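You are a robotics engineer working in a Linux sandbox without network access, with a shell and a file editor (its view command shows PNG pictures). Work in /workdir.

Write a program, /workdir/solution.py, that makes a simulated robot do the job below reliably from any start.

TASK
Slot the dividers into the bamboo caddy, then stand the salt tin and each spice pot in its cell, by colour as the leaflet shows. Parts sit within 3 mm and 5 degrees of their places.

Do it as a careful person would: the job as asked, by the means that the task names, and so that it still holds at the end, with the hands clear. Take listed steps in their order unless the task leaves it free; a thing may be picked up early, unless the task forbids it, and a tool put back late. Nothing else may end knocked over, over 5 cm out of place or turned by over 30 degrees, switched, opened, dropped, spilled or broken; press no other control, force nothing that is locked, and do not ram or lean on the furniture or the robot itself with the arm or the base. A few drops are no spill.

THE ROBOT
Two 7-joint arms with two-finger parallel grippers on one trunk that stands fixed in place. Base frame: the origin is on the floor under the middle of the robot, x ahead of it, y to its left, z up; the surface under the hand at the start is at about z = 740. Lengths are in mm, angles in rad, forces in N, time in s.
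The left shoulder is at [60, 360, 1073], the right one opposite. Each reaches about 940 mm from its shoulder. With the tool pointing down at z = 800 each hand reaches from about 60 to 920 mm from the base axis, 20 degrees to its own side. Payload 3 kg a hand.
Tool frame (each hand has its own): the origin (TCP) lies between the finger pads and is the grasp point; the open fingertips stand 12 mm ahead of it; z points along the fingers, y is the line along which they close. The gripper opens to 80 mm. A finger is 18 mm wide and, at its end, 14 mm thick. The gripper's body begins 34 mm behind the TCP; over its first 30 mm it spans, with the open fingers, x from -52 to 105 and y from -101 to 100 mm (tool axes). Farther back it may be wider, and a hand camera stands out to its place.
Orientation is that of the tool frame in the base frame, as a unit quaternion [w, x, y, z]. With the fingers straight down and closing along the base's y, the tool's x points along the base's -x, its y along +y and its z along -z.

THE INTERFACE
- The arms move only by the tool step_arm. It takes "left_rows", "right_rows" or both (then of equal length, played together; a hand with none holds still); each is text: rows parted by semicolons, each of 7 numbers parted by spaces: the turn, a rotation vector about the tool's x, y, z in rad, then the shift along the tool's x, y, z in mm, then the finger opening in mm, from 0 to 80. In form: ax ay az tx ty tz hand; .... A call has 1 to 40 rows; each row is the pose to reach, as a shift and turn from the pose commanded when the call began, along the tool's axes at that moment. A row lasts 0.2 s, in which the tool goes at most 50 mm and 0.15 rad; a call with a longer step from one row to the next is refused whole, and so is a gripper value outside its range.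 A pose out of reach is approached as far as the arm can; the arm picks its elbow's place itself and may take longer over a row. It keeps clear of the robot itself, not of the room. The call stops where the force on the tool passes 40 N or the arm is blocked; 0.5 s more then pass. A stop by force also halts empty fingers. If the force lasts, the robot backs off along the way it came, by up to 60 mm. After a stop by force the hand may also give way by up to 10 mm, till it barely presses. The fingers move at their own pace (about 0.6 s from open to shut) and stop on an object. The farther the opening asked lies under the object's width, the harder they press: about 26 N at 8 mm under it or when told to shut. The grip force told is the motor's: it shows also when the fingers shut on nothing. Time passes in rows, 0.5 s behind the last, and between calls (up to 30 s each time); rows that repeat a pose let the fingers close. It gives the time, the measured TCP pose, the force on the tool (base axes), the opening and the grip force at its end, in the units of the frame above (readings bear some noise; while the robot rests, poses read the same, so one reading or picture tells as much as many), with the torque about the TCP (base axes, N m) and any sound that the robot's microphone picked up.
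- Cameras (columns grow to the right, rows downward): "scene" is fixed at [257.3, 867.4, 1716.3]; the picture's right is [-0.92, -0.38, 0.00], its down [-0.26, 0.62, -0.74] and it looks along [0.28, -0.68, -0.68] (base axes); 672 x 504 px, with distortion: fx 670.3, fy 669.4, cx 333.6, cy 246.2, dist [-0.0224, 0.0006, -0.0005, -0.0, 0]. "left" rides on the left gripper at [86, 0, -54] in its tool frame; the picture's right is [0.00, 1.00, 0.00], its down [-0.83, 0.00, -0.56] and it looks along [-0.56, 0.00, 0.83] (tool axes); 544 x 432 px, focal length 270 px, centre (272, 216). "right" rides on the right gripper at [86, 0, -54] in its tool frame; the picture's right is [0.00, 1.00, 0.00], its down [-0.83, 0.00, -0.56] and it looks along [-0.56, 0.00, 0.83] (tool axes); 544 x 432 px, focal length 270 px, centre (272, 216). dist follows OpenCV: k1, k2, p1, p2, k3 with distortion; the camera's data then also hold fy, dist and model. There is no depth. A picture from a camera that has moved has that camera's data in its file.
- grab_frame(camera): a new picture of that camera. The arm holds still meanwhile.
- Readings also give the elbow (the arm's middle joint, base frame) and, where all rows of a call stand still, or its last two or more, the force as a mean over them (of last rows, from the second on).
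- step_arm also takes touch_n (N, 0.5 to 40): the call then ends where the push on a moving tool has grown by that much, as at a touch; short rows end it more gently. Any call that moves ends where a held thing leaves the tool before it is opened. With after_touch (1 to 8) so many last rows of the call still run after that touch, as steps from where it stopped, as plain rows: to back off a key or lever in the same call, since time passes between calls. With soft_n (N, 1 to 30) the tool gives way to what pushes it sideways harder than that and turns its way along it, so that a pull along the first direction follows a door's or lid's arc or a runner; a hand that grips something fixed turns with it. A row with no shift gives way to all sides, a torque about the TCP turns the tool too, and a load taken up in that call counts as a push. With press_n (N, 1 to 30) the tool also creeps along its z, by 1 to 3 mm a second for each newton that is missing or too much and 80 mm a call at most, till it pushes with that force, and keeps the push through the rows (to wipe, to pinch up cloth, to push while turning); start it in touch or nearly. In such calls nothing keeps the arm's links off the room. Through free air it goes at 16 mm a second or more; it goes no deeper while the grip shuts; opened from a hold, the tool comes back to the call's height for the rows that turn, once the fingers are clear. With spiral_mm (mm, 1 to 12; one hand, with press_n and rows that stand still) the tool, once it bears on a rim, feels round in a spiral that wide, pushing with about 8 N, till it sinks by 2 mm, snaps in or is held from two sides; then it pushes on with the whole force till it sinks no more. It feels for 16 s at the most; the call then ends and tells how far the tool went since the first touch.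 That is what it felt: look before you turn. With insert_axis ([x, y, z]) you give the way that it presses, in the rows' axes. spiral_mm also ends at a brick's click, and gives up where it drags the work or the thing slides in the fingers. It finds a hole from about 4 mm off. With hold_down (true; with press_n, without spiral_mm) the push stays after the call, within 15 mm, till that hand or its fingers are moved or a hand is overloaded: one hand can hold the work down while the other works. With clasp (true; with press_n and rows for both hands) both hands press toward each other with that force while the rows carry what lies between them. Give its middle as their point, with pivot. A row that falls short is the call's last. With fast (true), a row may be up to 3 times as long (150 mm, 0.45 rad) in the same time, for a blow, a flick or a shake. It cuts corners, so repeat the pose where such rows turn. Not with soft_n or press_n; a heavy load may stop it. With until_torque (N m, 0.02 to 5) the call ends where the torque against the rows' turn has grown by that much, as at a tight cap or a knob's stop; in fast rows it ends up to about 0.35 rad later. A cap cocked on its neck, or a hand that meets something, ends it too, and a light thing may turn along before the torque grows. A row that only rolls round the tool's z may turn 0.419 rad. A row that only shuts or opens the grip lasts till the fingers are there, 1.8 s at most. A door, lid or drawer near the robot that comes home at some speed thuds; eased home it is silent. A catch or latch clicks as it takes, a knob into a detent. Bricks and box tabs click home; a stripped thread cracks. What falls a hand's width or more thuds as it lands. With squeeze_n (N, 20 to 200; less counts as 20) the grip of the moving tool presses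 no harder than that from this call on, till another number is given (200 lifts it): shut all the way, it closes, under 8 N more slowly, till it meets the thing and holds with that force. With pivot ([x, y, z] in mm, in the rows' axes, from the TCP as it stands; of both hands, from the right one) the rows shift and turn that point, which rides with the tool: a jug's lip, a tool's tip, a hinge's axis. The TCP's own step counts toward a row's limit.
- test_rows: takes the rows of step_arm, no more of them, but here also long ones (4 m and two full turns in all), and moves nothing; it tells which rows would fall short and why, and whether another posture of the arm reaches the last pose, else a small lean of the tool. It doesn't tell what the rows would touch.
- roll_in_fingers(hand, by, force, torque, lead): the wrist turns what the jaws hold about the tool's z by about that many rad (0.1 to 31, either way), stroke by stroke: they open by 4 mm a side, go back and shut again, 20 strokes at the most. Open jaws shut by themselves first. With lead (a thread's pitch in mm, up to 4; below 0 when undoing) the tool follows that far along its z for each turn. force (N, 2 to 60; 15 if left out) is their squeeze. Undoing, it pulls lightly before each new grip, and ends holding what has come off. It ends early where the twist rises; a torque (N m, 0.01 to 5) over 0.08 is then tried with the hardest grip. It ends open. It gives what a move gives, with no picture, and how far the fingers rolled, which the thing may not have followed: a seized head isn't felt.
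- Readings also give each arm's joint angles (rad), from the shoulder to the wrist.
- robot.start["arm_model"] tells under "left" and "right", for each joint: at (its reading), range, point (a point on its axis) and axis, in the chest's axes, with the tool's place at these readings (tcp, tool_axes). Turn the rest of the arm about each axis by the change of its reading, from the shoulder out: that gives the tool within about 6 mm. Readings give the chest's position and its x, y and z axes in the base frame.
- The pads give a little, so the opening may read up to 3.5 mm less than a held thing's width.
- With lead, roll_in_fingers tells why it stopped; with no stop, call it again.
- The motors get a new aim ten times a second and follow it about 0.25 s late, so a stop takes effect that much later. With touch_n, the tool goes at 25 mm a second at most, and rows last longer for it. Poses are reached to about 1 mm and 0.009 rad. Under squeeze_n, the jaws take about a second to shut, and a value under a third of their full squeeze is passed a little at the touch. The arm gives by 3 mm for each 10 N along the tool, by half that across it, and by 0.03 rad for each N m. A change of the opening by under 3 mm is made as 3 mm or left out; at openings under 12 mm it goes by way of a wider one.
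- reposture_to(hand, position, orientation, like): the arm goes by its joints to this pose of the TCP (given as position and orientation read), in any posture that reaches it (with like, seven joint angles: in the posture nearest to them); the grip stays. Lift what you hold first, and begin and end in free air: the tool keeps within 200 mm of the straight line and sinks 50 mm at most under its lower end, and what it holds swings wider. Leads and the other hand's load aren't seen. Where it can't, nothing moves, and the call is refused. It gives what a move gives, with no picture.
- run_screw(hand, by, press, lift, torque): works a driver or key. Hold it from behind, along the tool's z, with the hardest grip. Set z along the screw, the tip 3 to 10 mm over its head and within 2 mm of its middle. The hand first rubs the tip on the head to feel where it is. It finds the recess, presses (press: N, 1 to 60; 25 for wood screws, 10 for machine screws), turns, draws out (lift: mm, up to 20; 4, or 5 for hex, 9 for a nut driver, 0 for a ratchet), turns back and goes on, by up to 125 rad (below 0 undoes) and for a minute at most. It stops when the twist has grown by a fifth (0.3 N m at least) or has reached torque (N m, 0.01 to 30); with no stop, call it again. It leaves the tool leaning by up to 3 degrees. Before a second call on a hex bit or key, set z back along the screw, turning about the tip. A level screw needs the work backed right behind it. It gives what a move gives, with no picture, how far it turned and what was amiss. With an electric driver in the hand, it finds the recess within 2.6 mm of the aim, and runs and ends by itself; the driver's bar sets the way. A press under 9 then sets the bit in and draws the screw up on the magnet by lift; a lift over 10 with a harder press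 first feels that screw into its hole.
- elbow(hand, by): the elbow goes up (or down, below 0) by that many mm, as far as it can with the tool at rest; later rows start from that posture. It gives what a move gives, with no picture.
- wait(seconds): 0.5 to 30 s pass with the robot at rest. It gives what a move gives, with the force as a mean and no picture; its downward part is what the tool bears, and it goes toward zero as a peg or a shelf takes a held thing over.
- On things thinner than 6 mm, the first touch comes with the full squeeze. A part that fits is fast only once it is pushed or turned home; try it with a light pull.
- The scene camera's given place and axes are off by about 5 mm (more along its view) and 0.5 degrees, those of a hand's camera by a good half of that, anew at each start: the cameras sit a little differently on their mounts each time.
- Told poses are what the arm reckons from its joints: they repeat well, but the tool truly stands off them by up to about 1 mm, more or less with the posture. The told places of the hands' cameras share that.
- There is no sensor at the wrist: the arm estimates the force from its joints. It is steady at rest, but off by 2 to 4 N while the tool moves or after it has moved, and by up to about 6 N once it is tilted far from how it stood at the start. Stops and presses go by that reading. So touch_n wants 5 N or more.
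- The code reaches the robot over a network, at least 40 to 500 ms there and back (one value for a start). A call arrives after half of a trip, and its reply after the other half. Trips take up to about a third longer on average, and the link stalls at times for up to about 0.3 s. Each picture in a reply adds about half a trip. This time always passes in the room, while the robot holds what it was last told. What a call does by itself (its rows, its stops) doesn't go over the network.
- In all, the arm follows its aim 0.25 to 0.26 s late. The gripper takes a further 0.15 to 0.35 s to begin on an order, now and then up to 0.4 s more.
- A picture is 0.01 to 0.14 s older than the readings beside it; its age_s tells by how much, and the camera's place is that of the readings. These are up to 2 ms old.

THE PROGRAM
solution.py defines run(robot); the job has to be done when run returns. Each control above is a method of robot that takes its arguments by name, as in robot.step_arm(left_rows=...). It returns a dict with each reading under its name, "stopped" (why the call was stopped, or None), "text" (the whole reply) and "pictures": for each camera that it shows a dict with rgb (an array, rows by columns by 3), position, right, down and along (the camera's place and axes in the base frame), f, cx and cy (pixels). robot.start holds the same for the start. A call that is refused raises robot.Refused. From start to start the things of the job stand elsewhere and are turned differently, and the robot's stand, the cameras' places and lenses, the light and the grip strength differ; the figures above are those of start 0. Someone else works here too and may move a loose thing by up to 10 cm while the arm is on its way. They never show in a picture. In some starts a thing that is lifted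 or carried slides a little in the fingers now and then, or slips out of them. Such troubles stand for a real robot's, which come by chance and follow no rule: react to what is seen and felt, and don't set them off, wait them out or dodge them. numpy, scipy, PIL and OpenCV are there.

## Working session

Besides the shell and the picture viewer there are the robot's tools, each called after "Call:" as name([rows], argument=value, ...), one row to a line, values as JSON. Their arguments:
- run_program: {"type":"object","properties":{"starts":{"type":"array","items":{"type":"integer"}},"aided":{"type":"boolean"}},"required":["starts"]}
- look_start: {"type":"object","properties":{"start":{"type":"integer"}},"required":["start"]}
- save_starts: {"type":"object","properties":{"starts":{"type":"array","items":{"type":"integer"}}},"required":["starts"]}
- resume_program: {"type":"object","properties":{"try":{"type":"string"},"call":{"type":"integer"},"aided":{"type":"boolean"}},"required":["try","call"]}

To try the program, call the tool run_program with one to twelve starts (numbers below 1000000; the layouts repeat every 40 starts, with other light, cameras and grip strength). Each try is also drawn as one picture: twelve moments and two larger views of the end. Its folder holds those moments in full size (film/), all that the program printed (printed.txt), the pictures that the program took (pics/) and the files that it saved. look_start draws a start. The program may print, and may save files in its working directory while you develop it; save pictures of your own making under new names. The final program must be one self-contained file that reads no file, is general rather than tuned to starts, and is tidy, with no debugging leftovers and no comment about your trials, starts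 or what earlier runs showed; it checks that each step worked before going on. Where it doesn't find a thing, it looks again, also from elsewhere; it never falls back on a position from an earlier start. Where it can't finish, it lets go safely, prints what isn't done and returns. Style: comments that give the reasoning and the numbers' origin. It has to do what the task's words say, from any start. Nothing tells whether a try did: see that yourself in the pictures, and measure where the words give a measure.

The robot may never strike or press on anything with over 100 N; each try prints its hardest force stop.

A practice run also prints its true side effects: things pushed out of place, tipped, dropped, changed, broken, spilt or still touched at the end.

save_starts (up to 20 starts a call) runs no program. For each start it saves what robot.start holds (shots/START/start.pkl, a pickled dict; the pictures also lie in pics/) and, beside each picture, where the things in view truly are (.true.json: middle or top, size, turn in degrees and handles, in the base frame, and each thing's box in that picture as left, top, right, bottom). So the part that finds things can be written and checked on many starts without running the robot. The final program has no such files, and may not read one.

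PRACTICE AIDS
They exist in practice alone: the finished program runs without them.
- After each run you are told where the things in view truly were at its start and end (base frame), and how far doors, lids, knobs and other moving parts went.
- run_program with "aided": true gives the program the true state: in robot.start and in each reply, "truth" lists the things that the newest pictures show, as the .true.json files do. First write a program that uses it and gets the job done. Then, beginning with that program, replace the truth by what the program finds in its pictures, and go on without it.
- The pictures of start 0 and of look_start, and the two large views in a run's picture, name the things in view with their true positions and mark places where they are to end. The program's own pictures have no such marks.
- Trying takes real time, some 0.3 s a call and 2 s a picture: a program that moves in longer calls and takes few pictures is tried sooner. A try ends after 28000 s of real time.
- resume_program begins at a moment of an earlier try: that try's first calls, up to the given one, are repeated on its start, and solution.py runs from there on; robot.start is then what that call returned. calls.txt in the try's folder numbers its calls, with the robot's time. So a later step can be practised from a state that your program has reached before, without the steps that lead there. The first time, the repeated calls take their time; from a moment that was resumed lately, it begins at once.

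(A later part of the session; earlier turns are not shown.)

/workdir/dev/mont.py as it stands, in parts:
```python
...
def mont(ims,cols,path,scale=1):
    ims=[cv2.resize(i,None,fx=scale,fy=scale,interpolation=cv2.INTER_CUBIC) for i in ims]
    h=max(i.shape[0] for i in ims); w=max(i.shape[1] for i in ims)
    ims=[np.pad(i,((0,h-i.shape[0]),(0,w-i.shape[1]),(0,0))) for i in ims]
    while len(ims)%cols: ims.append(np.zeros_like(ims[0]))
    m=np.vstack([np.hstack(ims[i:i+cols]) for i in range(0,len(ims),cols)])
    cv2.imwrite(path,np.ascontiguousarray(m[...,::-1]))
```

```bash
cd /workdir && cat parts/35_search.py; cat dev/base.py dev/e3.py dev/vis.py dev/mont.py dev/t4.py
```

```text
# ----------------------------------------------------------------------------
# Searching the table
# ----------------------------------------------------------------------------

WORK_AREA = ((300, 1010), (-520, 580))     # what the hands can reach of the table


def spots(colour, points, facing=(0, 0, 0), wanted=True):
    """Points of a thing where a colour should (or should not) show when seen from the facing side."""
    return colour, np.asarray(points, float), np.broadcast_to(np.asarray(facing, float), np.shape(points)), wanted


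def surround(colour, corners, margin=7.0):
    """Spots just outside a thing: beyond its top on the far side, before its foot on the near side."""
    angles = np.arange(16) * np.pi / 8
    outward = np.c_[np.cos(angles), np.sin(angles), np.zeros(16)]
    low, high = corners.min(0), corners.max(0)
    rim = np.clip((low + high) / 2 + outward * (high - low) * 0.6, low, high)
    outward = unit(np.isclose(rim, high) * (1.0, 1.0, 0) - np.isclose(rim, low) * (1.0, 1.0, 0) + 0.01 * outward)
    rim += margin * outward
    return [spots(colour, rim * (1, 1, 0) + (0, 0, z), side * outward, False) for z, side in ((high[2], -1), (low[2], 1))]


@functools.cache
def signature(kind, colour, rest):
    """The spots by which a thing is known when it rests in the given way."""
    shape, resting = kind.shape, rest_pose(kind, rest)
    if kind is LEAFLET:
        facing = -SHEET[:3, 1]
        paper = np.vstack([box(np.linspace(-195, 195, 7), (0,), (8, 93, 181)), box((-190, 15, 190), (0,), (30, 60))])
        wood = np.vstack([box(np.linspace(40, 162, 5), (0,), (13, 45, 77)), [(-140, 0, 36), (-85, 0, 24), (-160, 0, 220), (-135, 0, 215)]])
        beside = np.vstack([box((-222, 222), (0,), (10, 40, 70)), box(np.linspace(-195, 195, 7), (0,), (-18,))])
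        return [spots("white", apply(SHEET, paper), facing), spots("wood", apply(SHEET, wood), facing),
                spots("white", apply(SHEET, beside), facing, False)]
    if kind is TIN:
        # Only its sunlit top face is sure to be whiter than the table; the bands tell it from paper.
        corners = apply(resting, shape.corners)
        low, high = corners.min(0) + 6, corners.max(0) - 6
        top = box(np.linspace(low[0], high[0], 5), np.linspace(low[1], high[1], 3), (high[2] + 6,))
        bands = [spots("teal", apply(resting, box((-42, -15, 15, 42), (s * 24,), (9, 22))), s * resting[:3, 1] - (0, 0, 0.2)) for s in (-1, 1)]
        return [spots("pale", top)] + bands + surround("pale", corners)[:1]
    inner = shape.centre + (np.random.default_rng(0).random((4000, 3)) - 0.5) * shape.size
    inner = inner[shape.gap(inner) < (-2 if kind is not POT else -4)][:48]
    return [spots(colour, apply(resting, inner))] + surround(colour, apply(resting, shape.corners))


def rest_pose(kind, rest):
    """A thing's pose over the table's spot (0, 0) when it stands, stands in the holder or lies."""
    if rest in ("standing", "racked"):
        return pose((0, 0, HOLDER_FLOOR if rest == "racked" else 0))
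    turned = pose(turn={"lying": (np.pi / 2, 0, 0), "lying over": (-np.pi / 2, 0, 0), "on end": (0, np.pi / 2, 0),
                        "upside down": (np.pi, 0, 0)}[rest])
    corners = apply(turned, kind.shape.corners)
    return shifted(turned, -np.r_[(corners.min(0) + corners.max(0))[:2] / 2, corners[:, 2].min()])


def likeness(marks, places, pictures, free):
    """For each place (x, y, yaw): the share of wanted spots that show their colour, less that of the others."""
    cos, sin = np.cos(places[:, 2:]), np.sin(places[:, 2:])

    def turned(vectors):
        x, y, z = vectors.T
        return np.stack([cos * x - sin * y, sin * x + cos * y, 0 * cos + z], axis=-1)

    hits, counts = np.zeros((2, 2, len(places)))
    for colour, points, facing, wanted in marks:
        world = turned(points) + np.c_[places[:, :2], np.full(len(places), TABLE_Z)][:, None]
        facing = turned(facing)
        for picture, unexplained in zip(pictures, free):
            pixels, seen = picture.project(world)
            seen = (seen & ((facing * (picture.eye[:3, 3] - world)).sum(-1) >= 0)) * sample(unexplained, pixels)
            hits[int(wanted)] += (seen * sample(picture.mask(colour), pixels)).sum(1)
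            counts[int(wanted)] += seen.sum(1)
    # The added counts keep a place that is hardly in view from scoring by luck.
    return hits[1] / (counts[1] + 8) - (hits[0] + 0.5) / (counts[0] + 2)


def search(kind, colour, pictures, others, rests=("standing",), area=WORK_AREA):
    """Find a thing in pictures; what the other (shape, pose) pairs cover is left out.

    A grid of places is scored by colour, and the best few are fitted. Gives a Fit or None.
    """
    free = [picture.uncovered(others) for picture in pictures]
    step = 5.0 if kind in DIVIDERS else 7.0 if kind in (POT, TIN) else 14.0
    grid = box(np.arange(*area[0], step), np.arange(*area[1], step), (0,))
    best, best_merit = None, 0.0
    for rest in rests:
        marks, resting = signature(kind, colour, rest), rest_pose(kind, rest)
        if kind is LEAFLET:       # it faces the robot from the far side of the table
            cells, yaws = grid[grid[:, 0] > 700], np.radians(np.arange(-114, -65, 4))
        else:                     # keep the cells whose middle shows the colour, then try all turns there
            heart = apply(resting, kind.shape.centre + (0, 0, 0)) if kind is not TIN else marks[0][1].mean(0)
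            cells = grid[likeness([spots(marks[0][0], np.tile(heart, (40, 1))[:1])], grid, pictures, free) > 0.055 - 0.25]
            half_turn = kind.turns != (0,) and rest in ("standing", "racked")
            yaws = [0.0] if kind is POT and half_turn else np.arange(0, np.pi * (1 if half_turn else 2), 1.4 * step / kind.shape.radius)
        if len(cells) == 0:
            continue
        places = np.array([(x, y, yaw) for x, y, _ in cells for yaw in yaws])
        scores = np.concatenate([likeness(marks, part, pictures, free) for part in np.array_split(places, len(places) // 2000 + 1)])
        for _ in range(3):
            x, y, yaw = places[scores.argmax()]
            if scores.max() < max(0.3, 0.8 * best_merit):
                break
            scores[np.hypot(places[:, 0] - x, places[:, 1] - y) < 25] = 0
            frame = on_table(x, y, yaw)
            found = fit(kind.shape, None if kind in (TIN, LEAFLET) else colour, frame @ resting, pictures, others, frame=frame, doubt=step)
            frame = found.place @ inverse(resting)
            found.likeness = likeness(marks, np.array([(*frame[:2, 3], yaw_of(frame))]), pictures, free)[0]
            found.rest = rest
            if found.likeness * found.support > best_merit:
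                best, best_merit = found, found.likeness * found.support
    return best


import numpy as np, cv2, pickle, time
from scipy.spatial.transform import Rotation as Rot

def qmat(q):
    return Rot.from_quat([q[1], q[2], q[3], q[0]]).as_matrix()
def rz(a):
    c, s = np.cos(a), np.sin(a)
    return np.array([[c, -s, 0], [s, c, 0], [0, 0, 1.]])
def ry(a):
    c, s = np.cos(a), np.sin(a)
    return np.array([[c, 0, s], [0, 1, 0], [-s, 0, c]])
DOWN = np.diag([-1., 1, -1])
def down(yaw, pitch=0.):
    return rz(yaw) @ ry(pitch) @ DOWN
class Bot:
    def __init__(s, robot):
        s.r = robot; s.last = robot.start; s.grip = {'left': 80., 'right': 80.}; s.shots = []; s.truth = {}
        s.note(robot.start)
    def note(s, rep):
        if 'left_position' in rep: s.last = rep
        for t in rep.get('truth', []) or []:
            s.truth.setdefault(t['name'], []).append(t)
        return rep
    def pose(s, h):
        return np.array(s.last[h + '_position'], float), qmat(s.last[h + '_orientation'])
    def move(s, h, p, R=None, grip=None, step=35., turn=0.12, hold=1, **kw):
        p0, R0 = s.pose(h)
        if R is None: R = R0
        if grip is not None: s.grip[h] = grip
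        d = R0.T @ (np.array(p, float) - p0); w = Rot.from_matrix(R0.T @ R).as_rotvec()
        n = int(max(1, np.ceil(np.linalg.norm(d) / step), np.ceil(np.linalg.norm(w) / turn)))
        rows = [np.r_[w * k / n, d * k / n, s.grip[h]] for k in list(range(1, n + 1)) + [n] * hold]
        txt = ';'.join(' '.join('%.4f' % v for v in r) for r in rows)
        rep = s.note(s.r.step_arm(**{h + '_rows': txt}, **kw))
        p1, R1 = s.pose(h)
        print('move', h, np.round(p, 1), 'err', np.round(p1 - p, 1), np.round(Rot.from_matrix(R1 @ R.T).as_rotvec(), 4), 't', rep['t'], rep['stopped'], 'F', rep[h + '_contact_force'], 'w', rep[h + '_grip_width'], rep[h + '_joint angles'], list(rep.get('pictures', {})))
        return rep
    def shot(s, cam, tag=''):
        rep = s.note(s.r.grab_frame(camera=cam))
        d = dict(rep['pictures'][cam]); d['tag'] = tag; d['cam'] = cam; d['truth'] = rep.get('truth')
        if cam != 'scene': d['tcp'], d['R'] = s.pose(cam); d['width'] = s.last[cam + '_grip_width']
        s.shots.append(d)
        return rep
    def save(s):
        pickle.dump(s.shots, open('shots.pkl', 'wb'))
def run(robot):
    b = Bot(robot)
    b.move('right', [400, -450, 1050])
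    h='left'
    for base in ([700,60,900],[790,40,900]):
        b.move(h, base, down(0))
        p,R=b.pose(h); cmd=p.copy()
        def step(d,n,hold=1,**kw):
            nonlocal cmd
            d=np.array(d,float); t=DOWN.T@d
            rows=[np.r_[0,0,0,t*k/n,80] for k in list(range(1,n+1))+[n]*hold]
            rep=b.note(robot.step_arm(left_rows=';'.join(' '.join('%.4f'%v for v in r) for r in rows),**kw))
            cmd=cmd+d; p1,R1=b.pose(h)
            print(d,n,hold,kw,'err',np.round(p1-cmd,1),np.round(Rot.from_matrix(R1@DOWN.T).as_rotvec(),3),rep[h+'_contact_force'],rep['t'])
        step([0,0,0],1); step([0,0,0],1,5)
        for i in range(4): step([0.5,0,0],1)
        for i in range(4): step([0,-0.5,0],1)
        for i in range(3): step([-1,1,0],1)
        for i in range(3): step([0,0,-10],2)
        step([0,0,-30],6); step([0,0,60],2); step([0,0,-30],6,touch_n=6); step([0,0,-30],6,0,touch_n=6); step([0,0,0],1,5); step([0,0,60],2,0); step([0,0,0],1,5)
    print(robot.test_rows(left_rows='0 0 0 -50 0 0 80; 0 0 0 -200 0 0 80; 0 0 2.5 0 0 0 80;0 0 -2.5 0 0 0 80'))
import sys,pickle; sys.path.insert(0,'/workdir/dev')
from mont import mont
import glob
exec(''.join(open(f).read() for f in sorted(glob.glob('/workdir/parts/[1-3]*.py'))))
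np.set_printoptions(precision=2,suppress=True,linewidth=200)
def cams_from(st):
    out={}
    for h in HANDS:
        q=st[h+'_orientation']; T=pose(st[h+'_position']); T[:3,:3]=Rotation.from_quat(list(q[1:])+[q[0]]).as_matrix()
        out[h]=Camera(inverse(T)@told_pose(st['pictures'][h]))
    return out
def draw(pic,items,k=2,others=None,crop=None,gain=1,flip=True):
    im=cv2.resize(np.uint8(np.clip(pic.rgb*gain,0,255)),None,fx=k,fy=k,interpolation=cv2.INTER_CUBIC)
    for i,(sh,pl) in enumerate(items):
        P,px,n,o=pic.edges(sh,pl,[x for j,x in enumerate(items) if j!=i] if others is None else others)
        for u,oo in zip(px,o):
            v=np.round((u+.5)*k-.5).astype(int); im[max(v[1]-(k>2),0):v[1]+1,max(v[0]-(k>2),0):v[0]+1]=(0,255,0) if oo else (255,0,255)
    if flip and pic.camera.told_seat is not None: im=im[::-1,::-1]
    if crop: im=im[crop[1]*k:(crop[1]+crop[3])*k,crop[0]*k:(crop[0]+crop[2])*k]
    return np.ascontiguousarray(im)
import pickle,cv2,numpy as np,sys
def mont(ims,cols,path,scale=1):
    ims=[cv2.resize(i,None,fx=scale,fy=scale,interpolation=cv2.INTER_CUBIC) for i in ims]
    h=max(i.shape[0] for i in ims); w=max(i.shape[1] for i in ims)
    ims=[np.pad(i,((0,h-i.shape[0]),(0,w-i.shape[1]),(0,0))) for i in ims]
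    while len(ims)%cols: ims.append(np.zeros_like(ims[0]))
    m=np.vstack([np.hstack(ims[i:i+cols]) for i in range(0,len(ims),cols)])
    cv2.imwrite(path,np.ascontiguousarray(m[...,::-1]))
exec(open('/workdir/dev/vis.py').read())
import json,time
POTS={'paprika':'red','turmeric':'yellow','oregano':'green','cumin':'orange','pepper':'black','juniper':'blue'}
leaf={}
for s in map(int,sys.argv[1:]) if sys.argv[1:] else range(40):
    st=pickle.load(open(f'shots/{s}/start.pkl','rb')); C=cams_from(st)
    P=[Picture(st['pictures'][h],C[h],80) for h in HANDS]
    tr={}
    for c in ['scene','left','right']:
        for t in json.load(open(f'shots/{s}/pics/000_{c}.true.json'))['things']: tr.setdefault(t['name'],[]).append(t)
    known=[]; out=[]; t0=time.time()
    for name,kind,col in [('bamboo caddy',CADDY,'bamboo'),('sea salt tin',TIN,'white')]+[(k+' pot',POT,v) for k,v in POTS.items()]+[('leaflet',LEAFLET,'white'),('long divider',LONG,'walnut'),('cross divider',CROSS,'walnut'),('cross divider',CROSS,'walnut'),('short divider',SHORT,'walnut')]:
        r=search(kind,col,P,known,('racked',) if kind in DIVIDERS else ('standing',))
        if r is None: out.append(name[:4]+' --'); continue
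        known.append((kind.shape,r.place))
        if kind is LEAFLET:
            leaf[s]=r.place; out.append(f'leaf {r.place[:2,3].round()} {np.degrees(yaw_of(r.place)):.0f} L{r.likeness:.2f} S{r.support:.2f}'); continue
        e=min(np.linalg.norm(r.place[:2,3]-t['centre'][:2]) for t in tr[name])
        out.append(f'{name[:4]} {e:.0f}{"!!" if e>9 else ""}({r.likeness*100:.0f},{r.support*100:.0f})')
    print(s,f'{time.time()-t0:.0f}s',' '.join(out),flush=True)
if not sys.argv[1:]: pickle.dump(leaf,open('dev/leaf.pkl','wb'))
```

View /workdir/runs/006_start0/film.png

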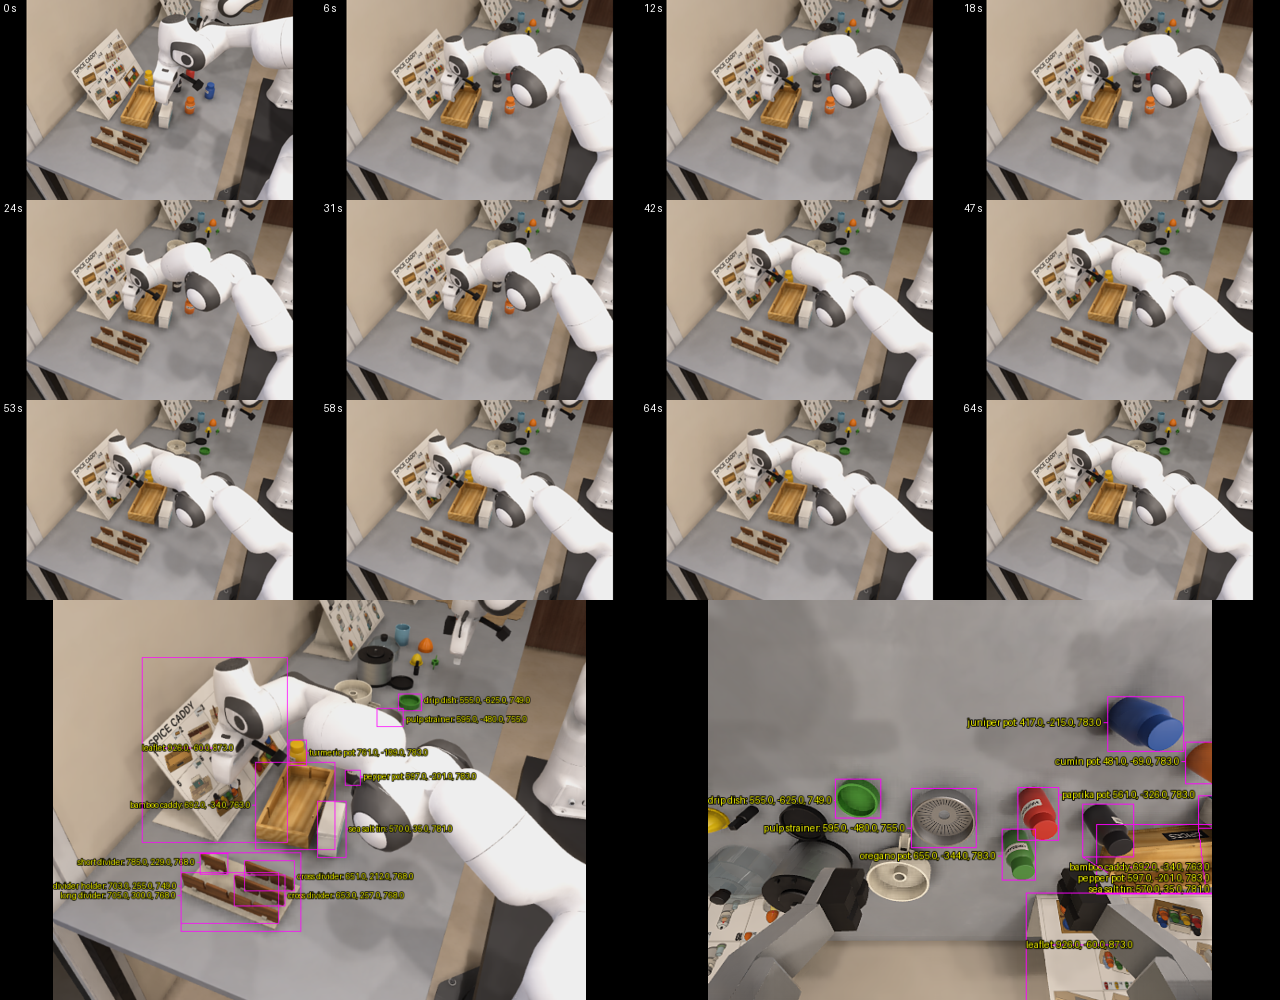

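```bash
cd /workdir && cat tab.py && python tab.py | cut -c1-250; ls runs/006_start0 runs/006_start0/film; cat runs/006_start0/calls.txt | cut -c1-150 | head -20
```

```text
import json,glob,pickle,numpy as np
for s in range(40):
    th={}
    for c in ['scene','left','right']:
        d=json.load(open(f'shots/{s}/pics/000_{c}.true.json'))
        for t in d['things']:
            th[(t['name'],tuple(t['centre']))]=t
    st=pickle.load(open(f'shots/{s}/start.pkl','rb'))
    print(s,'L',st['left_position'],'R',st['right_position'],'cam',st['pictures']['scene']['position'],st['chest position'])
    print('   ','; '.join(f"{t['name'].replace(' pot','').replace(' divider','D')} {int(t['centre'][0])},{int(t['centre'][1])},{int(t['foot_top_z'][0])} y{int(t['yaw'])}" for t in th.values()))
    sizes={t['name']:t['size'] for t in th.values()}
    if s<5: print(sizes)
0 L [486.1, 205.1, 1089.6] R [487.9, -292.1, 1051.3] cam [ 257.3  867.4 1716.3] [0.0, 0.0, 1073.0]
    bamboo caddy 711,3,740 y-83; longD 705,300,748 y-2; crossD 653,257,748 y-2; crossD 651,212,748 y-2; shortD 785,229,748 y-2; paprika 561,-326,740 y-31; turmeric 761,-189,740 y133; oregano 655,-344,740 y-58; cumin 481,-69,740 y-150; pepper 597,-201
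{'bamboo caddy': [254.0, 134.0, 46.0], 'long divider': [241.0, 6.0, 40.0], 'cross divider': [121.0, 6.0, 40.0], 'short divider': [64.0, 6.0, 40.0], 'paprika pot': [50.0, 50.0, 86.0], 'turmeric pot': [50.0, 50.0, 86.0], 'oregano pot': [50.0, 50.0, 86.
1 L [469.6, 246.7, 1058.3] R [499.3, -145.0, 1065.8] cam [ 281.2  982.8 1750.1] [-0.0, 0.1, 1073.2]
    bamboo caddy 680,121,740 y101; longD 639,437,748 y-14; crossD 579,406,748 y-14; crossD 569,362,748 y-14; shortD 703,352,748 y-14; paprika 631,-161,740 y-94; turmeric 777,-83,740 y-118; oregano 760,-177,740 y-173; cumin 468,2,740 y-166; pepper 601
{'bamboo caddy': [254.0, 134.0, 46.0], 'long divider': [241.0, 6.0, 40.0], 'cross divider': [121.0, 6.0, 40.0], 'short divider': [64.0, 6.0, 40.0], 'paprika pot': [50.0, 50.0, 86.0], 'turmeric pot': [50.0, 50.0, 86.0], 'oregano pot': [50.0, 50.0, 86.
2 L [476.0, 221.1, 1052.5] R [510.2, -203.0, 1011.5] cam [ 410.7 -104.4 1779.5] [0.1, -0.1, 1073.0]
    bamboo caddy 655,88,740 y-88; longD 634,359,748 y-7; crossD 579,320,748 y-7; crossD 573,276,748 y-7; shortD 708,282,748 y-7; paprika 499,-209,740 y162; turmeric 735,-146,740 y-78; oregano 750,-309,740 y73; cumin 501,-44,740 y-177; pepper 663,-133
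{'bamboo caddy': [254.0, 134.0, 46.0], 'long divider': [241.0, 6.0, 40.0], 'cross divider': [121.0, 6.0, 40.0], 'short divider': [64.0, 6.0, 40.0], 'paprika pot': [50.0, 50.0, 86.0], 'turmeric pot': [50.0, 50.0, 86.0], 'oregano pot': [50.0, 50.0, 86.
3 L [570.4, 279.3, 1048.0] R [629.4, -204.2, 1048.9] cam [ -55.9  881.1 1557.3] [0.3, 0.1, 1072.9]
    bamboo caddy 664,116,740 y-88; longD 626,397,748 y-4; crossD 573,356,748 y-4; crossD 570,311,748 y-4; shortD 705,324,748 y-4; paprika 610,-186,740 y-66; turmeric 744,-122,740 y2; oregano 799,-219,740 y20; cumin 536,1,740 y-103; pepper 627,-98,740
{'bamboo caddy': [254.0, 134.0, 46.0], 'long divider': [241.0, 6.0, 40.0], 'cross divider': [121.0, 6.0, 40.0], 'short divider': [64.0, 6.0, 40.0], 'paprika pot': [50.0, 50.0, 86.0], 'turmeric pot': [50.0, 50.0, 86.0], 'oregano pot': [50.0, 50.0, 86.
4 L [586.9, 236.2, 1013.4] R [570.4, -249.9, 1032.9] cam [ 418.5   -3.4 1797.8] [0.0, 0.1, 1073.1]
    bamboo caddy 686,-15,740 y-89; longD 684,282,748 y-29; crossD 619,267,748 y-29; crossD 597,227,748 y-29; shortD 725,183,748 y-29; paprika 609,-328,740 y-97; turmeric 796,-199,740 y-130; oregano 782,-336,740 y-128; cumin 529,-130,740 y-141; pepper
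{'bamboo caddy': [254.0, 134.0, 46.0], 'long divider': [241.0, 6.0, 40.0], 'cross divider': [121.0, 6.0, 40.0], 'short divider': [64.0, 6.0, 40.0], 'paprika pot': [50.0, 50.0, 86.0], 'turmeric pot': [50.0, 50.0, 86.0], 'oregano pot': [50.0, 50.0, 86.
5 L [542.6, 141.1, 1054.6] R [585.5, -230.2, 1059.9] cam [ 328.6  718.7 1223.9] [0.2, -0.1, 1072.9]
    bamboo caddy 781,8,740 y-89; longD 708,287,748 y14; crossD 670,232,748 y14; crossD 681,188,748 y14; shortD 805,242,748 y14; paprika 646,-283,740 y140; turmeric 786,-183,740 y-105; oregano 773,-324,740 y49; cumin 638,-68,740 y52; pepper 685,-195,7
6 L [478.3, 190.1, 1031.7] R [494.1, -274.3, 1041.8] cam [ 379.1  -21.7 1742.6] [0.1, 0.1, 1072.9]
    bamboo caddy 683,2,740 y-91; longD 691,285,748 y-11; crossD 633,250,748 y-11; crossD 625,206,748 y-11; shortD 760,203,748 y-11; paprika 525,-316,740 y-144; turmeric 871,-262,740 y86; oregano 624,-292,740 y100; cumin 522,-19,740 y137; pepper 708,-
7 L [502.3, 253.8, 1074.9] R [579.9, -207.2, 1052.6] cam [  52.4 -530.1 1377.9] [0.0, 0.0, 1073.2]
    bamboo caddy 707,8,740 y-78; longD 599,307,748 y-19; crossD 537,281,748 y-19; crossD 522,239,748 y-19; shortD 655,217,748 y-19; paprika 604,-310,740 y-37; turmeric 749,-189,740 y49; oregano 693,-275,740 y32; cumin 405,-118,740 y-31; pepper 541,-1
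8 L [544.1, 346.8, 1038.5] R [497.0, -141.8, 1014.0] cam [ 406.4  839.6 1472.3] [-0.0, -0.1, 1073.0]
    bamboo caddy 757,177,740 y-84; longD 674,480,748 y-29; crossD 609,465,748 y-29; crossD 587,426,748 y-29; shortD 714,381,748 y-29; paprika 742,-114,740 y-102; turmeric 819,-43,740 y-101; oregano 837,-181,740 y144; cumin 623,175,740 y155; pepper 65
9 L [485.9, 210.8, 1004.6] R [531.7, -193.4, 1040.1] cam [ 257.5  999.5 1597.9] [-0.1, 0.1, 1073.1]
    bamboo caddy 654,39,740 y-83; longD 643,345,748 y16; crossD 607,288,748 y16; crossD 619,245,748 y16; shortD 741,303,748 y16; paprika 631,-292,740 y-74; turmeric 764,-191,740 y-130; oregano 713,-291,740 y-131; cumin 525,-61,740 y112; pepper 621,-1
10 L [555.8, 343.0, 996.7] R [498.7, -164.6, 988.5] cam [ 424.2 -409.8 1609.1] [-0.0, 0.0, 1073.0]
    bamboo caddy 707,124,740 y-86; longD 672,434,748 y-5; crossD 619,394,748 y-5; crossD 615,349,748 y-5; shortD 750,361,748 y-5; paprika 592,-203,740 y111; turmeric 732,-90,740 y-164; oregano 677,-173,740 y-173; cumin 511,57,740 y-99; pepper 626,-80
11 L [512.9, 162.2, 1023.5] R [518.4, -270.2, 1081.2] cam [ 535.6  501.1 1569.2] [-0.2, -0.1, 1073.1]
    bamboo caddy 757,-42,740 y-91; longD 736,252,748 y22; crossD 707,192,748 y22; crossD 724,150,748 y22; shortD 839,222,748 y22; paprika 811,-385,740 y122; turmeric 863,-213,740 y-1; oregano 874,-295,740 y-168; cumin 590,-138,740 y-137; pepper 781,-
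12 L [616.9, 303.2, 1090.6] R [567.1, -313.8, 1054.2] cam [ 268.7  -46.1 2087.9] [0.0, -0.0, 1072.9]
    bamboo caddy 746,17,740 y-87; longD 679,342,748 y-7; crossD 624,304,748 y-7; crossD 618,259,748 y-7; shortD 754,265,748 y-7; paprika 506,-308,740 y-46; turmeric 772,-181,740 y-94; oregano 875,-269,740 y-95; cumin 584,-46,740 y-169; pepper 645,-22
13 L [672.1, 169.8, 1068.9] R [499.7, -206.4, 1060.9] cam [ 190.1  574.3 1350.1] [-0.0, 0.1, 1073.1]
    bamboo caddy 773,-4,740 y-87; longD 601,277,748 y-10; crossD 544,241,748 y-10; crossD 537,196,748 y-10; shortD 672,197,748 y-10; paprika 688,-294,740 y124; turmeric 773,-188,740 y-96; oregano 796,-311,740 y65; cumin 618,-72,740 y-71; pepper 691,-
14 L [454.2, 249.9, 1064.4] R [553.6, -131.6, 1037.8] cam [ 442.   800.3 1432.7] [-0.1, -0.0, 1073.1]
    bamboo caddy 739,119,740 y-98; longD 713,438,748 y24; crossD 685,377,748 y24; crossD 703,336,748 y24; shortD 816,410,748 y24; paprika 600,-152,740 y-38; turmeric 808,-103,740 y-56; oregano 710,-215,740 y-86; cumin 485,141,740 y-162; pepper 707,-1
15 L [573.8, 253.4, 1059.4] R [487.6, -186.9, 1063.3] cam [ 420.8 -697.5 1387.3] [0.2, 0.0, 1073.1]
    bamboo caddy 794,46,740 y-93; longD 761,345,748 y-11; crossD 703,311,748 y-11; crossD 695,267,748 y-11; shortD 830,264,748 y-11; paprika 579,-290,740 y49; turmeric 839,-186,740 y-68; oregano 793,-312,740 y-13; cumin 541,-107,740 y-49; pepper 741,
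16 L [529.2, 337.7, 1063.2] R [636.5, -193.9, 1027.9] cam [ 172.7 1424.2 1712.1] [0.1, 0.0, 1072.9]
    bamboo caddy 719,112,740 y-109; longD 695,422,748 y7; crossD 651,371,748 y7; crossD 657,327,748 y7; shortD 786,366,748 y7; paprika 679,-186,740 y-60; turmeric 783,-93,740 y-103; oregano 794,-192,740 y-145; cumin 512,17,740 y-79; pepper 677,-81,74
17 L [557.6, 307.5, 1022.8] R [586.6, -219.9, 1038.8] cam [ 480.4  810.5 1383.2] [-0.1, 0.0, 1073.1]
    bamboo caddy 763,165,740 y-91; longD 743,444,748 y1; crossD 695,398,748 y1; crossD 696,353,748 y1; shortD 828,380,748 y1; paprika 735,-170,740 y-82; turmeric 828,-59,740 y-16; oregano 855,-203,740 y119; cumin 571,17,740 y4; pepper 751,-90,740 y-8
18 L [530.3, 208.6, 1027.5] R [509.1, -261.1, 1064.5] cam [  -80.9 -1089.1  1865.8] [0.1, 0.1, 1073.0]
    bamboo caddy 705,15,740 y-91; longD 636,340,748 y6; crossD 591,290,748 y6; crossD 596,245,748 y6; shortD 726,283,748 y6; paprika 564,-236,740 y-109; turmeric 757,-162,740 y-98; oregano 654,-275,740 y-64; cumin 557,-117,740 y-64; pepper 646,-168,7
19 L [568.9, 201.9, 1034.8] R [560.1, -281.7, 994.9] cam [ 346.8  818.  1192.5] [-0.1, -0.1, 1073.0]
    bamboo caddy 719,47,740 y-80; longD 682,344,748 y-10; crossD 625,308,748 y-10; crossD 617,264,748 y-10; shortD 752,263,748 y-10; paprika 566,-260,740 y-49; turmeric 734,-156,740 y83; oregano 834,-265,740 y-155; cumin 474,-41,740 y-18; pepper 582,
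20 L [585.2, 304.7, 1024.7] R [532.2, -271.6, 1016.8] cam [ 318.8  -53.8 1746. ] [0.0, -0.0, 1073.1]
    bamboo caddy 786,47,740 y-87; longD 671,352,748 y-17; crossD 611,324,748 y-17; crossD 598,281,748 y-17; shortD 732,264,748 y-17; paprika 779,-255,740 y-5; turmeric 877,-197,740 y-160; oregano 854,-304,740 y101; cumin 595,-28,740 y-22; pepper 718,
21 L [526.7, 259.3, 1055.0] R [537.0, -251.4, 996.0] cam [ 316.9  948.9 1685.7] [-0.2, 0.0, 1073.2]
    bamboo caddy 806,56,740 y-75; longD 700,387,748 y26; crossD 674,325,748 y26; crossD 694,284,748 y26; shortD 804,363,748 y26; paprika 696,-221,740 y-47; turmeric 836,-162,740 y-178; oregano 775,-235,740 y-3; cumin 593,-11,740 y15; pepper 746,-134,
22 L [618.1, 270.4, 1036.4] R [526.5, -167.8, 1080.0] cam [ 335.1 -669.7 1353.7] [0.1, -0.1, 1073.0]
    bamboo caddy 714,78,740 y-97; longD 668,348,748 y2; crossD 619,302,748 y2; crossD 620,257,748 y2; shortD 753,284,748 y2; paprika 675,-279,740 y-170; turmeric 775,-145,740 y-122; oregano 783,-263,740 y151; cumin 454,19,740 y155; pepper 693,-122,74
23 L [486.1, 244.5, 1051.6] R [530.6, -160.9, 1014.7] cam [ 431.4   62.6 1778.2] [0.1, -0.0, 1073.0]
    bamboo caddy 687,118,740 y-96; longD 655,437,748 y20; crossD 624,377,748 y20; crossD 640,335,748 y20; shortD 757,403,748 y20; paprika 684,-210,740 y-96; turmeric 765,-74,740 y8; oregano 764,-174,740 y4; cumin 473,43,740 y33; pepper 677,-99,740 y-
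24 L [551.3, 201.5, 988.1] R [617.1, -297.8, 1013.8] cam [-152.5  645.  2198.7] [-0.0, -0.1, 1073.1]
    bamboo caddy 674,-44,740 y-90; longD 642,258,748 y24; crossD 615,197,748 y24; crossD 633,156,748 y24; shortD 745,231,748 y24; paprika 606,-374,740 y-129; turmeric 759,-284,740 y137; oregano 725,-436,740 y32; cumin 540,-192,740 y-83; pepper 672,-2
25 L [664.8, 195.1, 1087.8] R [547.2, -307.4, 1081.3] cam [ 215.6  576.  1483.4] [-0.2, 0.0, 1072.9]
    bamboo caddy 722,1,740 y-93; longD 627,311,748 y-33; crossD 561,301,748 y-33; crossD 536,264,748 y-33; shortD 660,209,748 y-33; paprika 611,-306,740 y-130; turmeric 851,-291,740 y108; oregano 710,-325,740 y-38; cumin 554,-111,740 y-30; pepper 638
26 L [518.1, 263.3, 1002.8] R [603.8, -168.7, 1073.1] cam [ 128.4 1312.6 1796.8] [-0.1, 0.0, 1073.1]
    bamboo caddy 789,101,740 y-96; longD 763,394,748 y14; crossD 725,338,748 y14; crossD 736,295,748 y14; shortD 859,349,748 y14; paprika 634,-169,740 y59; turmeric 865,-104,740 y-68; oregano 807,-260,740 y121; cumin 635,26,740 y-130; pepper 767,-83,
27 L [469.5, 236.0, 1047.6] R [514.3, -262.4, 1066.1] cam [ 375.4  670.3 1396.5] [-0.2, -0.2, 1073.0]
    bamboo caddy 707,31,740 y78; longD 622,309,748 y9; crossD 580,257,748 y9; crossD 587,212,748 y9; shortD 715,256,748 y9; paprika 587,-315,740 y75; turmeric 773,-190,740 y-88; oregano 728,-345,740 y-39; cumin 524,-57,740 y4; pepper 619,-163,740 y-1
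28 L [565.1, 299.2, 1052.2] R [545.5, -200.5, 1020.9] cam [  47.6  587.  1349.3] [0.0, -0.2, 1073.0]
    bamboo caddy 656,50,740 y-91; longD 676,375,748 y-5; crossD 623,335,748 y-5; crossD 619,290,748 y-5; shortD 753,301,748 y-5; paprika 613,-225,740 y148; turmeric 731,-146,740 y-87; oregano 732,-223,740 y-149; cumin 518,-26,740 y39; pepper 653,-143
29 L [522.2, 225.0, 1015.7] R [633.8, -180.9, 986.4] cam [ 458.7  579.2 1636.1] [0.0, -0.1, 1073.2]
    bamboo caddy 796,104,740 y-93; longD 681,404,748 y-27; crossD 616,387,748 y-27; crossD 595,347,748 y-27; shortD 724,307,748 y-27; paprika 728,-206,740 y105; turmeric 835,-84,740 y70; oregano 843,-231,740 y-103; cumin 579,-44,740 y-64; pepper 757,
30 L [474.8, 308.2, 1030.8] R [648.3, -216.7, 1042.7] cam [ 120.6  968.5 2190.4] [0.0, 0.1, 1072.9]
    bamboo caddy 794,107,740 y-113; longD 755,417,748 y-14; crossD 696,386,748 y-14; crossD 684,342,748 y-14; shortD 819,332,748 y-14; paprika 575,-230,740 y-119; turmeric 852,-95,740 y-92; oregano 823,-220,740 y26; cumin 502,-47,740 y79; pepper 742,
31 L [473.0, 357.3, 1076.6] R [609.0, -126.3, 1057.6] cam [ 431.4   87.1 1764.8] [0.1, -0.1, 1073.0]
    bamboo caddy 664,159,740 y-82; longD 659,478,748 y26; crossD 633,416,748 y26; crossD 653,376,748 y26; shortD 763,454,748 y26; paprika 553,-124,740 y-179; turmeric 753,-53,740 y-108; oregano 884,-126,740 y47; cumin 476,159,740 y47; pepper 651,-29,
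32 L [552.2, 266.8, 993.2] R [521.5, -269.0, 1023.8] cam [ 413.9 -472.9 1636.2] [-0.0, 0.0, 1073.1]
    bamboo caddy 811,19,740 y-86; longD 767,321,748 y-2; crossD 716,277,748 y-2; crossD 715,232,748 y-2; shortD 849,251,748 y-2; paprika 628,-317,740 y5; turmeric 840,-170,740 y-20; oregano 816,-359,740 y-79; cumin 539,19,740 y156; pepper 730,-201,74
33 L [495.5, 205.9, 991.0] R [497.2, -201.7, 1039.5] cam [  99.7  835.6 2252.4] [0.1, 0.2, 1073.0]
    bamboo caddy 739,81,740 y-93; longD 647,368,748 y-15; crossD 587,338,748 y-15; crossD 575,295,748 y-15; shortD 709,282,748 y-15; paprika 643,-259,740 y-55; turmeric 810,-129,740 y-164; oregano 747,-259,740 y-132; cumin 556,5,740 y71; pepper 689,-
34 L [550.2, 164.4, 1046.6] R [591.4, -280.1, 1061.3] cam [ 323.2  733.3 1241.9] [-0.0, -0.1, 1073.0]
    bamboo caddy 736,-25,740 y-86; longD 551,268,748 y24; crossD 523,206,748 y24; crossD 541,165,748 y24; shortD 654,239,748 y24; paprika 649,-310,740 y48; turmeric 764,-202,740 y103; oregano 840,-294,740 y19; cumin 600,-120,740 y-161; pepper 667,-21
35 L [454.1, 251.2, 1085.0] R [505.4, -247.6, 1031.1] cam [ 319.9  890.7 1667.5] [-0.1, -0.2, 1073.1]
    bamboo caddy 778,68,740 y-94; longD 633,329,748 y-2; crossD 582,285,748 y-2; crossD 581,240,748 y-2; shortD 715,259,748 y-2; paprika 684,-269,740 y45; turmeric 807,-165,740 y48; oregano 900,-236,740 y153; cumin 503,-99,740 y-143; pepper 648,-100,
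36 L [555.9, 156.6, 1031.7] R [509.0, -254.2, 1060.4] cam [ 297.   300.1 2054.5] [0.2, -0.1, 1073.0]
    bamboo caddy 642,-20,740 y-175; longD 696,292,748 y-3; crossD 644,249,748 y-3; crossD 641,204,748 y-3; shortD 776,221,748 y-3; paprika 614,-256,740 y103; turmeric 754,-201,740 y143; oregano 723,-292,740 y-6; cumin 408,-72,740 y124; pepper 625,-16
37 L [507.7, 216.2, 1077.1] R [612.7, -334.3, 1052.8] cam [ 421.2  595.3 1536.8] [0.1, -0.1, 1073.1]
    bamboo caddy 683,40,740 y-83; longD 674,316,748 y-4; crossD 621,274,748 y-4; crossD 618,229,748 y-4; shortD 752,243,748 y-4; paprika 642,-294,740 y137; turmeric 766,-200,740 y-121; oregano 755,-291,740 y180; cumin 523,-141,740 y64; pepper 661,-19
38 L [458.0, 246.7, 1037.0] R [549.3, -169.1, 1009.9] cam [ 311.5  658.6 1552. ] [-0.1, -0.1, 1073.1]
    bamboo caddy 783,151,740 y-89; longD 688,461,748 y-24; crossD 624,441,748 y-24; crossD 606,400,748 y-24; shortD 737,366,748 y-24; paprika 810,-206,740 y-43; turmeric 853,-60,740 y-169; oregano 949,-176,740 y23; cumin 649,143,740 y-2; pepper 742,-
39 L [539.8, 417.7, 1046.9] R [505.2, -162.2, 1023.5] cam [ 326.5 -514.7 1850.8] [-0.0, 0.1, 1073.1]
    bamboo caddy 775,173,740 y-89; longD 646,467,748 y25; crossD 619,405,748 y25; crossD 639,364,748 y25; shortD 749,441,748 y25; paprika 720,-152,740 y-117; turmeric 826,-7,740 y-119; oregano 833,-95,740 y-86; cumin 595,25,740 y167; pepper 717,0,740
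runs/006_start0:
calls.txt
film
film.png
pics
printed.txt
solution.py

runs/006_start0/film:
00_0s.png
01_6s.png
02_12s.png
03_18s.png
04_24s.png
05_31s.png
06_42s.png
07_47s.png
08_53s.png
09_58s.png
10_64s.png
11_64s.png
1 2.1 s step_arm
2 4.9 s step_arm
3 5.9 s step_arm
4 7.7 s step_arm
5 8.7 s step_arm
6 9.7 s step_arm
7 10.7 s step_arm
8 11.7 s step_arm
9 12.6 s step_arm
10 13.6 s step_arm
11 14.6 s step_arm
12 15.6 s step_arm
13 16.6 s step_arm
14 17.6 s step_arm
15 18.6 s step_arm
16 19.8 s step_arm
17 21.0 s step_arm
18 22.2 s step_arm
19 24.2 s step_arm
20 25.4 s step_arm
```

```bash
cd /workdir && python -c "
import sys; sys.path.insert(0,'dev')
from mont import *
import glob
fs=sorted(glob.glob('runs/006_start0/film/*.png'))
ims=[cv2.imread(f)[...,::-1] for f in fs]
print(ims[0].shape)
mont([i[100:400,100:450] for i in ims[:8]],4,'pics/m.png')
"
```

```text
(400, 640, 3)
```

View /workdir/pics/m.png

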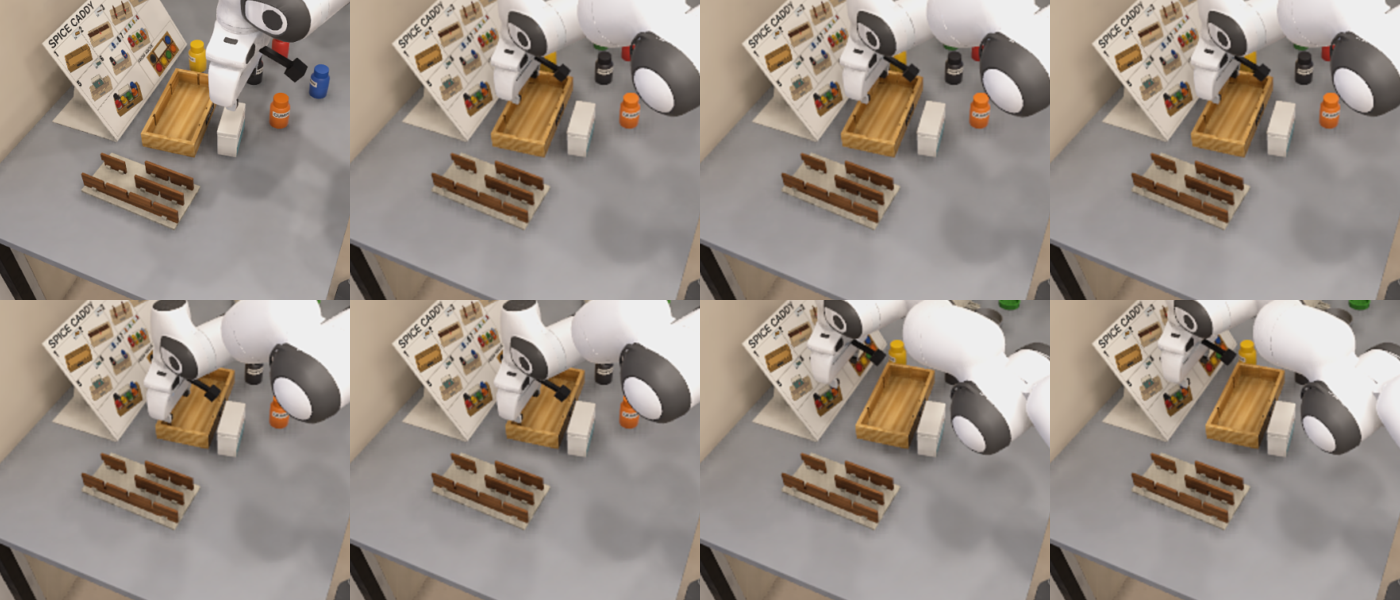

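```bash
cd /workdir && python -c "
import json,pickle
d=json.load(open('shots/0/pics/000_scene.true.json'))
print(d.keys()); 
for t in d['things'][:3]+d['things'][-6:]: print(t)
st=pickle.load(open('shots/0/start.pkl','rb'))
print(st.keys())
print(json.dumps(st['arm_model']['left'])[:1500])
print({k:v for k,v in st['pictures']['left'].items() if k!='rgb'})
"; grep -h "touch\|Touch" runs/005_start0/printed.txt | cut -c1-260 | head -5
```

```text
dict_keys(['time_s', 'things'])
{'name': 'bamboo caddy', 'centre': [711.0, 3.0, 763.0], 'size': [254.0, 134.0, 46.0], 'yaw': -83.0, 'tilt': 0, 'foot_top_z': [740.0, 786.0], 'box': [237, 212, 333, 324]}
{'name': 'long divider', 'centre': [705.0, 300.0, 768.0], 'size': [241.0, 6.0, 40.0], 'yaw': -2.0, 'tilt': 0, 'foot_top_z': [748.0, 788.0], 'box': [161, 343, 284, 407]}
{'name': 'cross divider', 'centre': [653.0, 257.0, 768.0], 'size': [121.0, 6.0, 40.0], 'yaw': -2.0, 'tilt': 0, 'foot_top_z': [748.0, 788.0], 'box': [228, 346, 292, 385]}
{'name': 'cumin pot', 'centre': [481.0, -69.0, 783.0], 'size': [50.0, 50.0, 86.0], 'yaw': -150.0, 'tilt': 0, 'foot_top_z': [740.0, 826.0], 'box': [398, 243, 425, 288]}
{'name': 'pepper pot', 'centre': [597.0, -201.0, 783.0], 'size': [50.0, 50.0, 86.0], 'yaw': -146.0, 'tilt': 0, 'foot_top_z': [740.0, 826.0], 'box': [369, 195, 391, 233]}
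{'name': 'juniper pot', 'centre': [417.0, -215.0, 783.0], 'size': [50.0, 50.0, 86.0], 'yaw': 118.0, 'tilt': 0, 'foot_top_z': [740.0, 826.0], 'box': [449, 207, 475, 250]}
{'name': 'sea salt tin', 'centre': [570.0, 35.0, 781.0], 'size': [109.0, 49.0, 82.0], 'yaw': 100.0, 'tilt': 0, 'foot_top_z': [740.0, 822.0], 'box': [333, 255, 369, 324]}
{'name': 'pulp strainer', 'centre': [595.0, -480.0, 755.0], 'size': [112.0, 112.0, 30.0], 'yaw': -90.0, 'tilt': 0, 'foot_top_z': [740.0, 770.0]}
{'name': 'divider holder', 'centre': [703.0, 255.0, 749.0], 'size': [124.0, 240.0, 18.0], 'yaw': -92.0, 'tilt': 0, 'foot_top_z': [740.0, 758.0], 'box': [161, 318, 312, 417]}
dict_keys(['stopped', 'text', 't', 'left_position', 'left_orientation', 'left_contact_force', 'left_ft_torque', 'left_grip_width', 'left_grasp_force', 'left_joint angles', 'left_elbow', 'right_position', 'right_orientation', 'right_contact_force', 'right_ft_torque', 'right_grip_width', 'right_grasp_force', 'right_joint angles', 'right_elbow', 'chest position', 'chest axes', 'pictures', 'arm_model'])
{"at": [0.1864, -0.30037, 0.15115, 2.34293, 0.05079, 1.09729, 0.30962], "range": [[-2.86234, 2.86234], [-1.72788, 1.72788], [-2.86234, 2.86234], [0.10472, 3.03687], [-2.86234, 2.86234], [-0.57596, 3.12414], [-3.64774, 2.07694]], "point": [[60.0, 360.0, 0.0], [60.0, 360.0, 0.0], [-31.9, 377.3, 301.9], [42.4, 350.7, 326.0], [402.5, 231.8, 223.8], [402.5, 231.8, 223.8], [486.2, 205.1, 116.7]], "axis": [[0.0, 0.0, -1.0], [0.1854, 0.9827, 0.0], [0.2908, -0.0549, -0.9552], [0.3246, 0.9448, 0.0445], [-0.8476, 0.2697, 0.4569], [0.3029, 0.953, -0.0006], [0.0012, 0.0002, 1.0]], "slides": [false, false, false, false, false, false, false], "tcp": [486.1, 205.1, 16.7], "tool_axes": [[-1.0, -0.0018, 0.0012], [-0.0018, 1.0, -0.0002], [-0.0012,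 -0.0002, -1.0]]}
{'position': array([ 400.9,  204.2, 1145.1]), 'right': array([-0.0024,  1.    , -0.0025]), 'down': array([0.8278, 0.0034, 0.561 ]), 'along': array([ 5.610e-01, -7.000e-04, -8.278e-01]), 'f': 270.5, 'cx': 272.0, 'cy': 216.0, 'age_s': 0.034}
```

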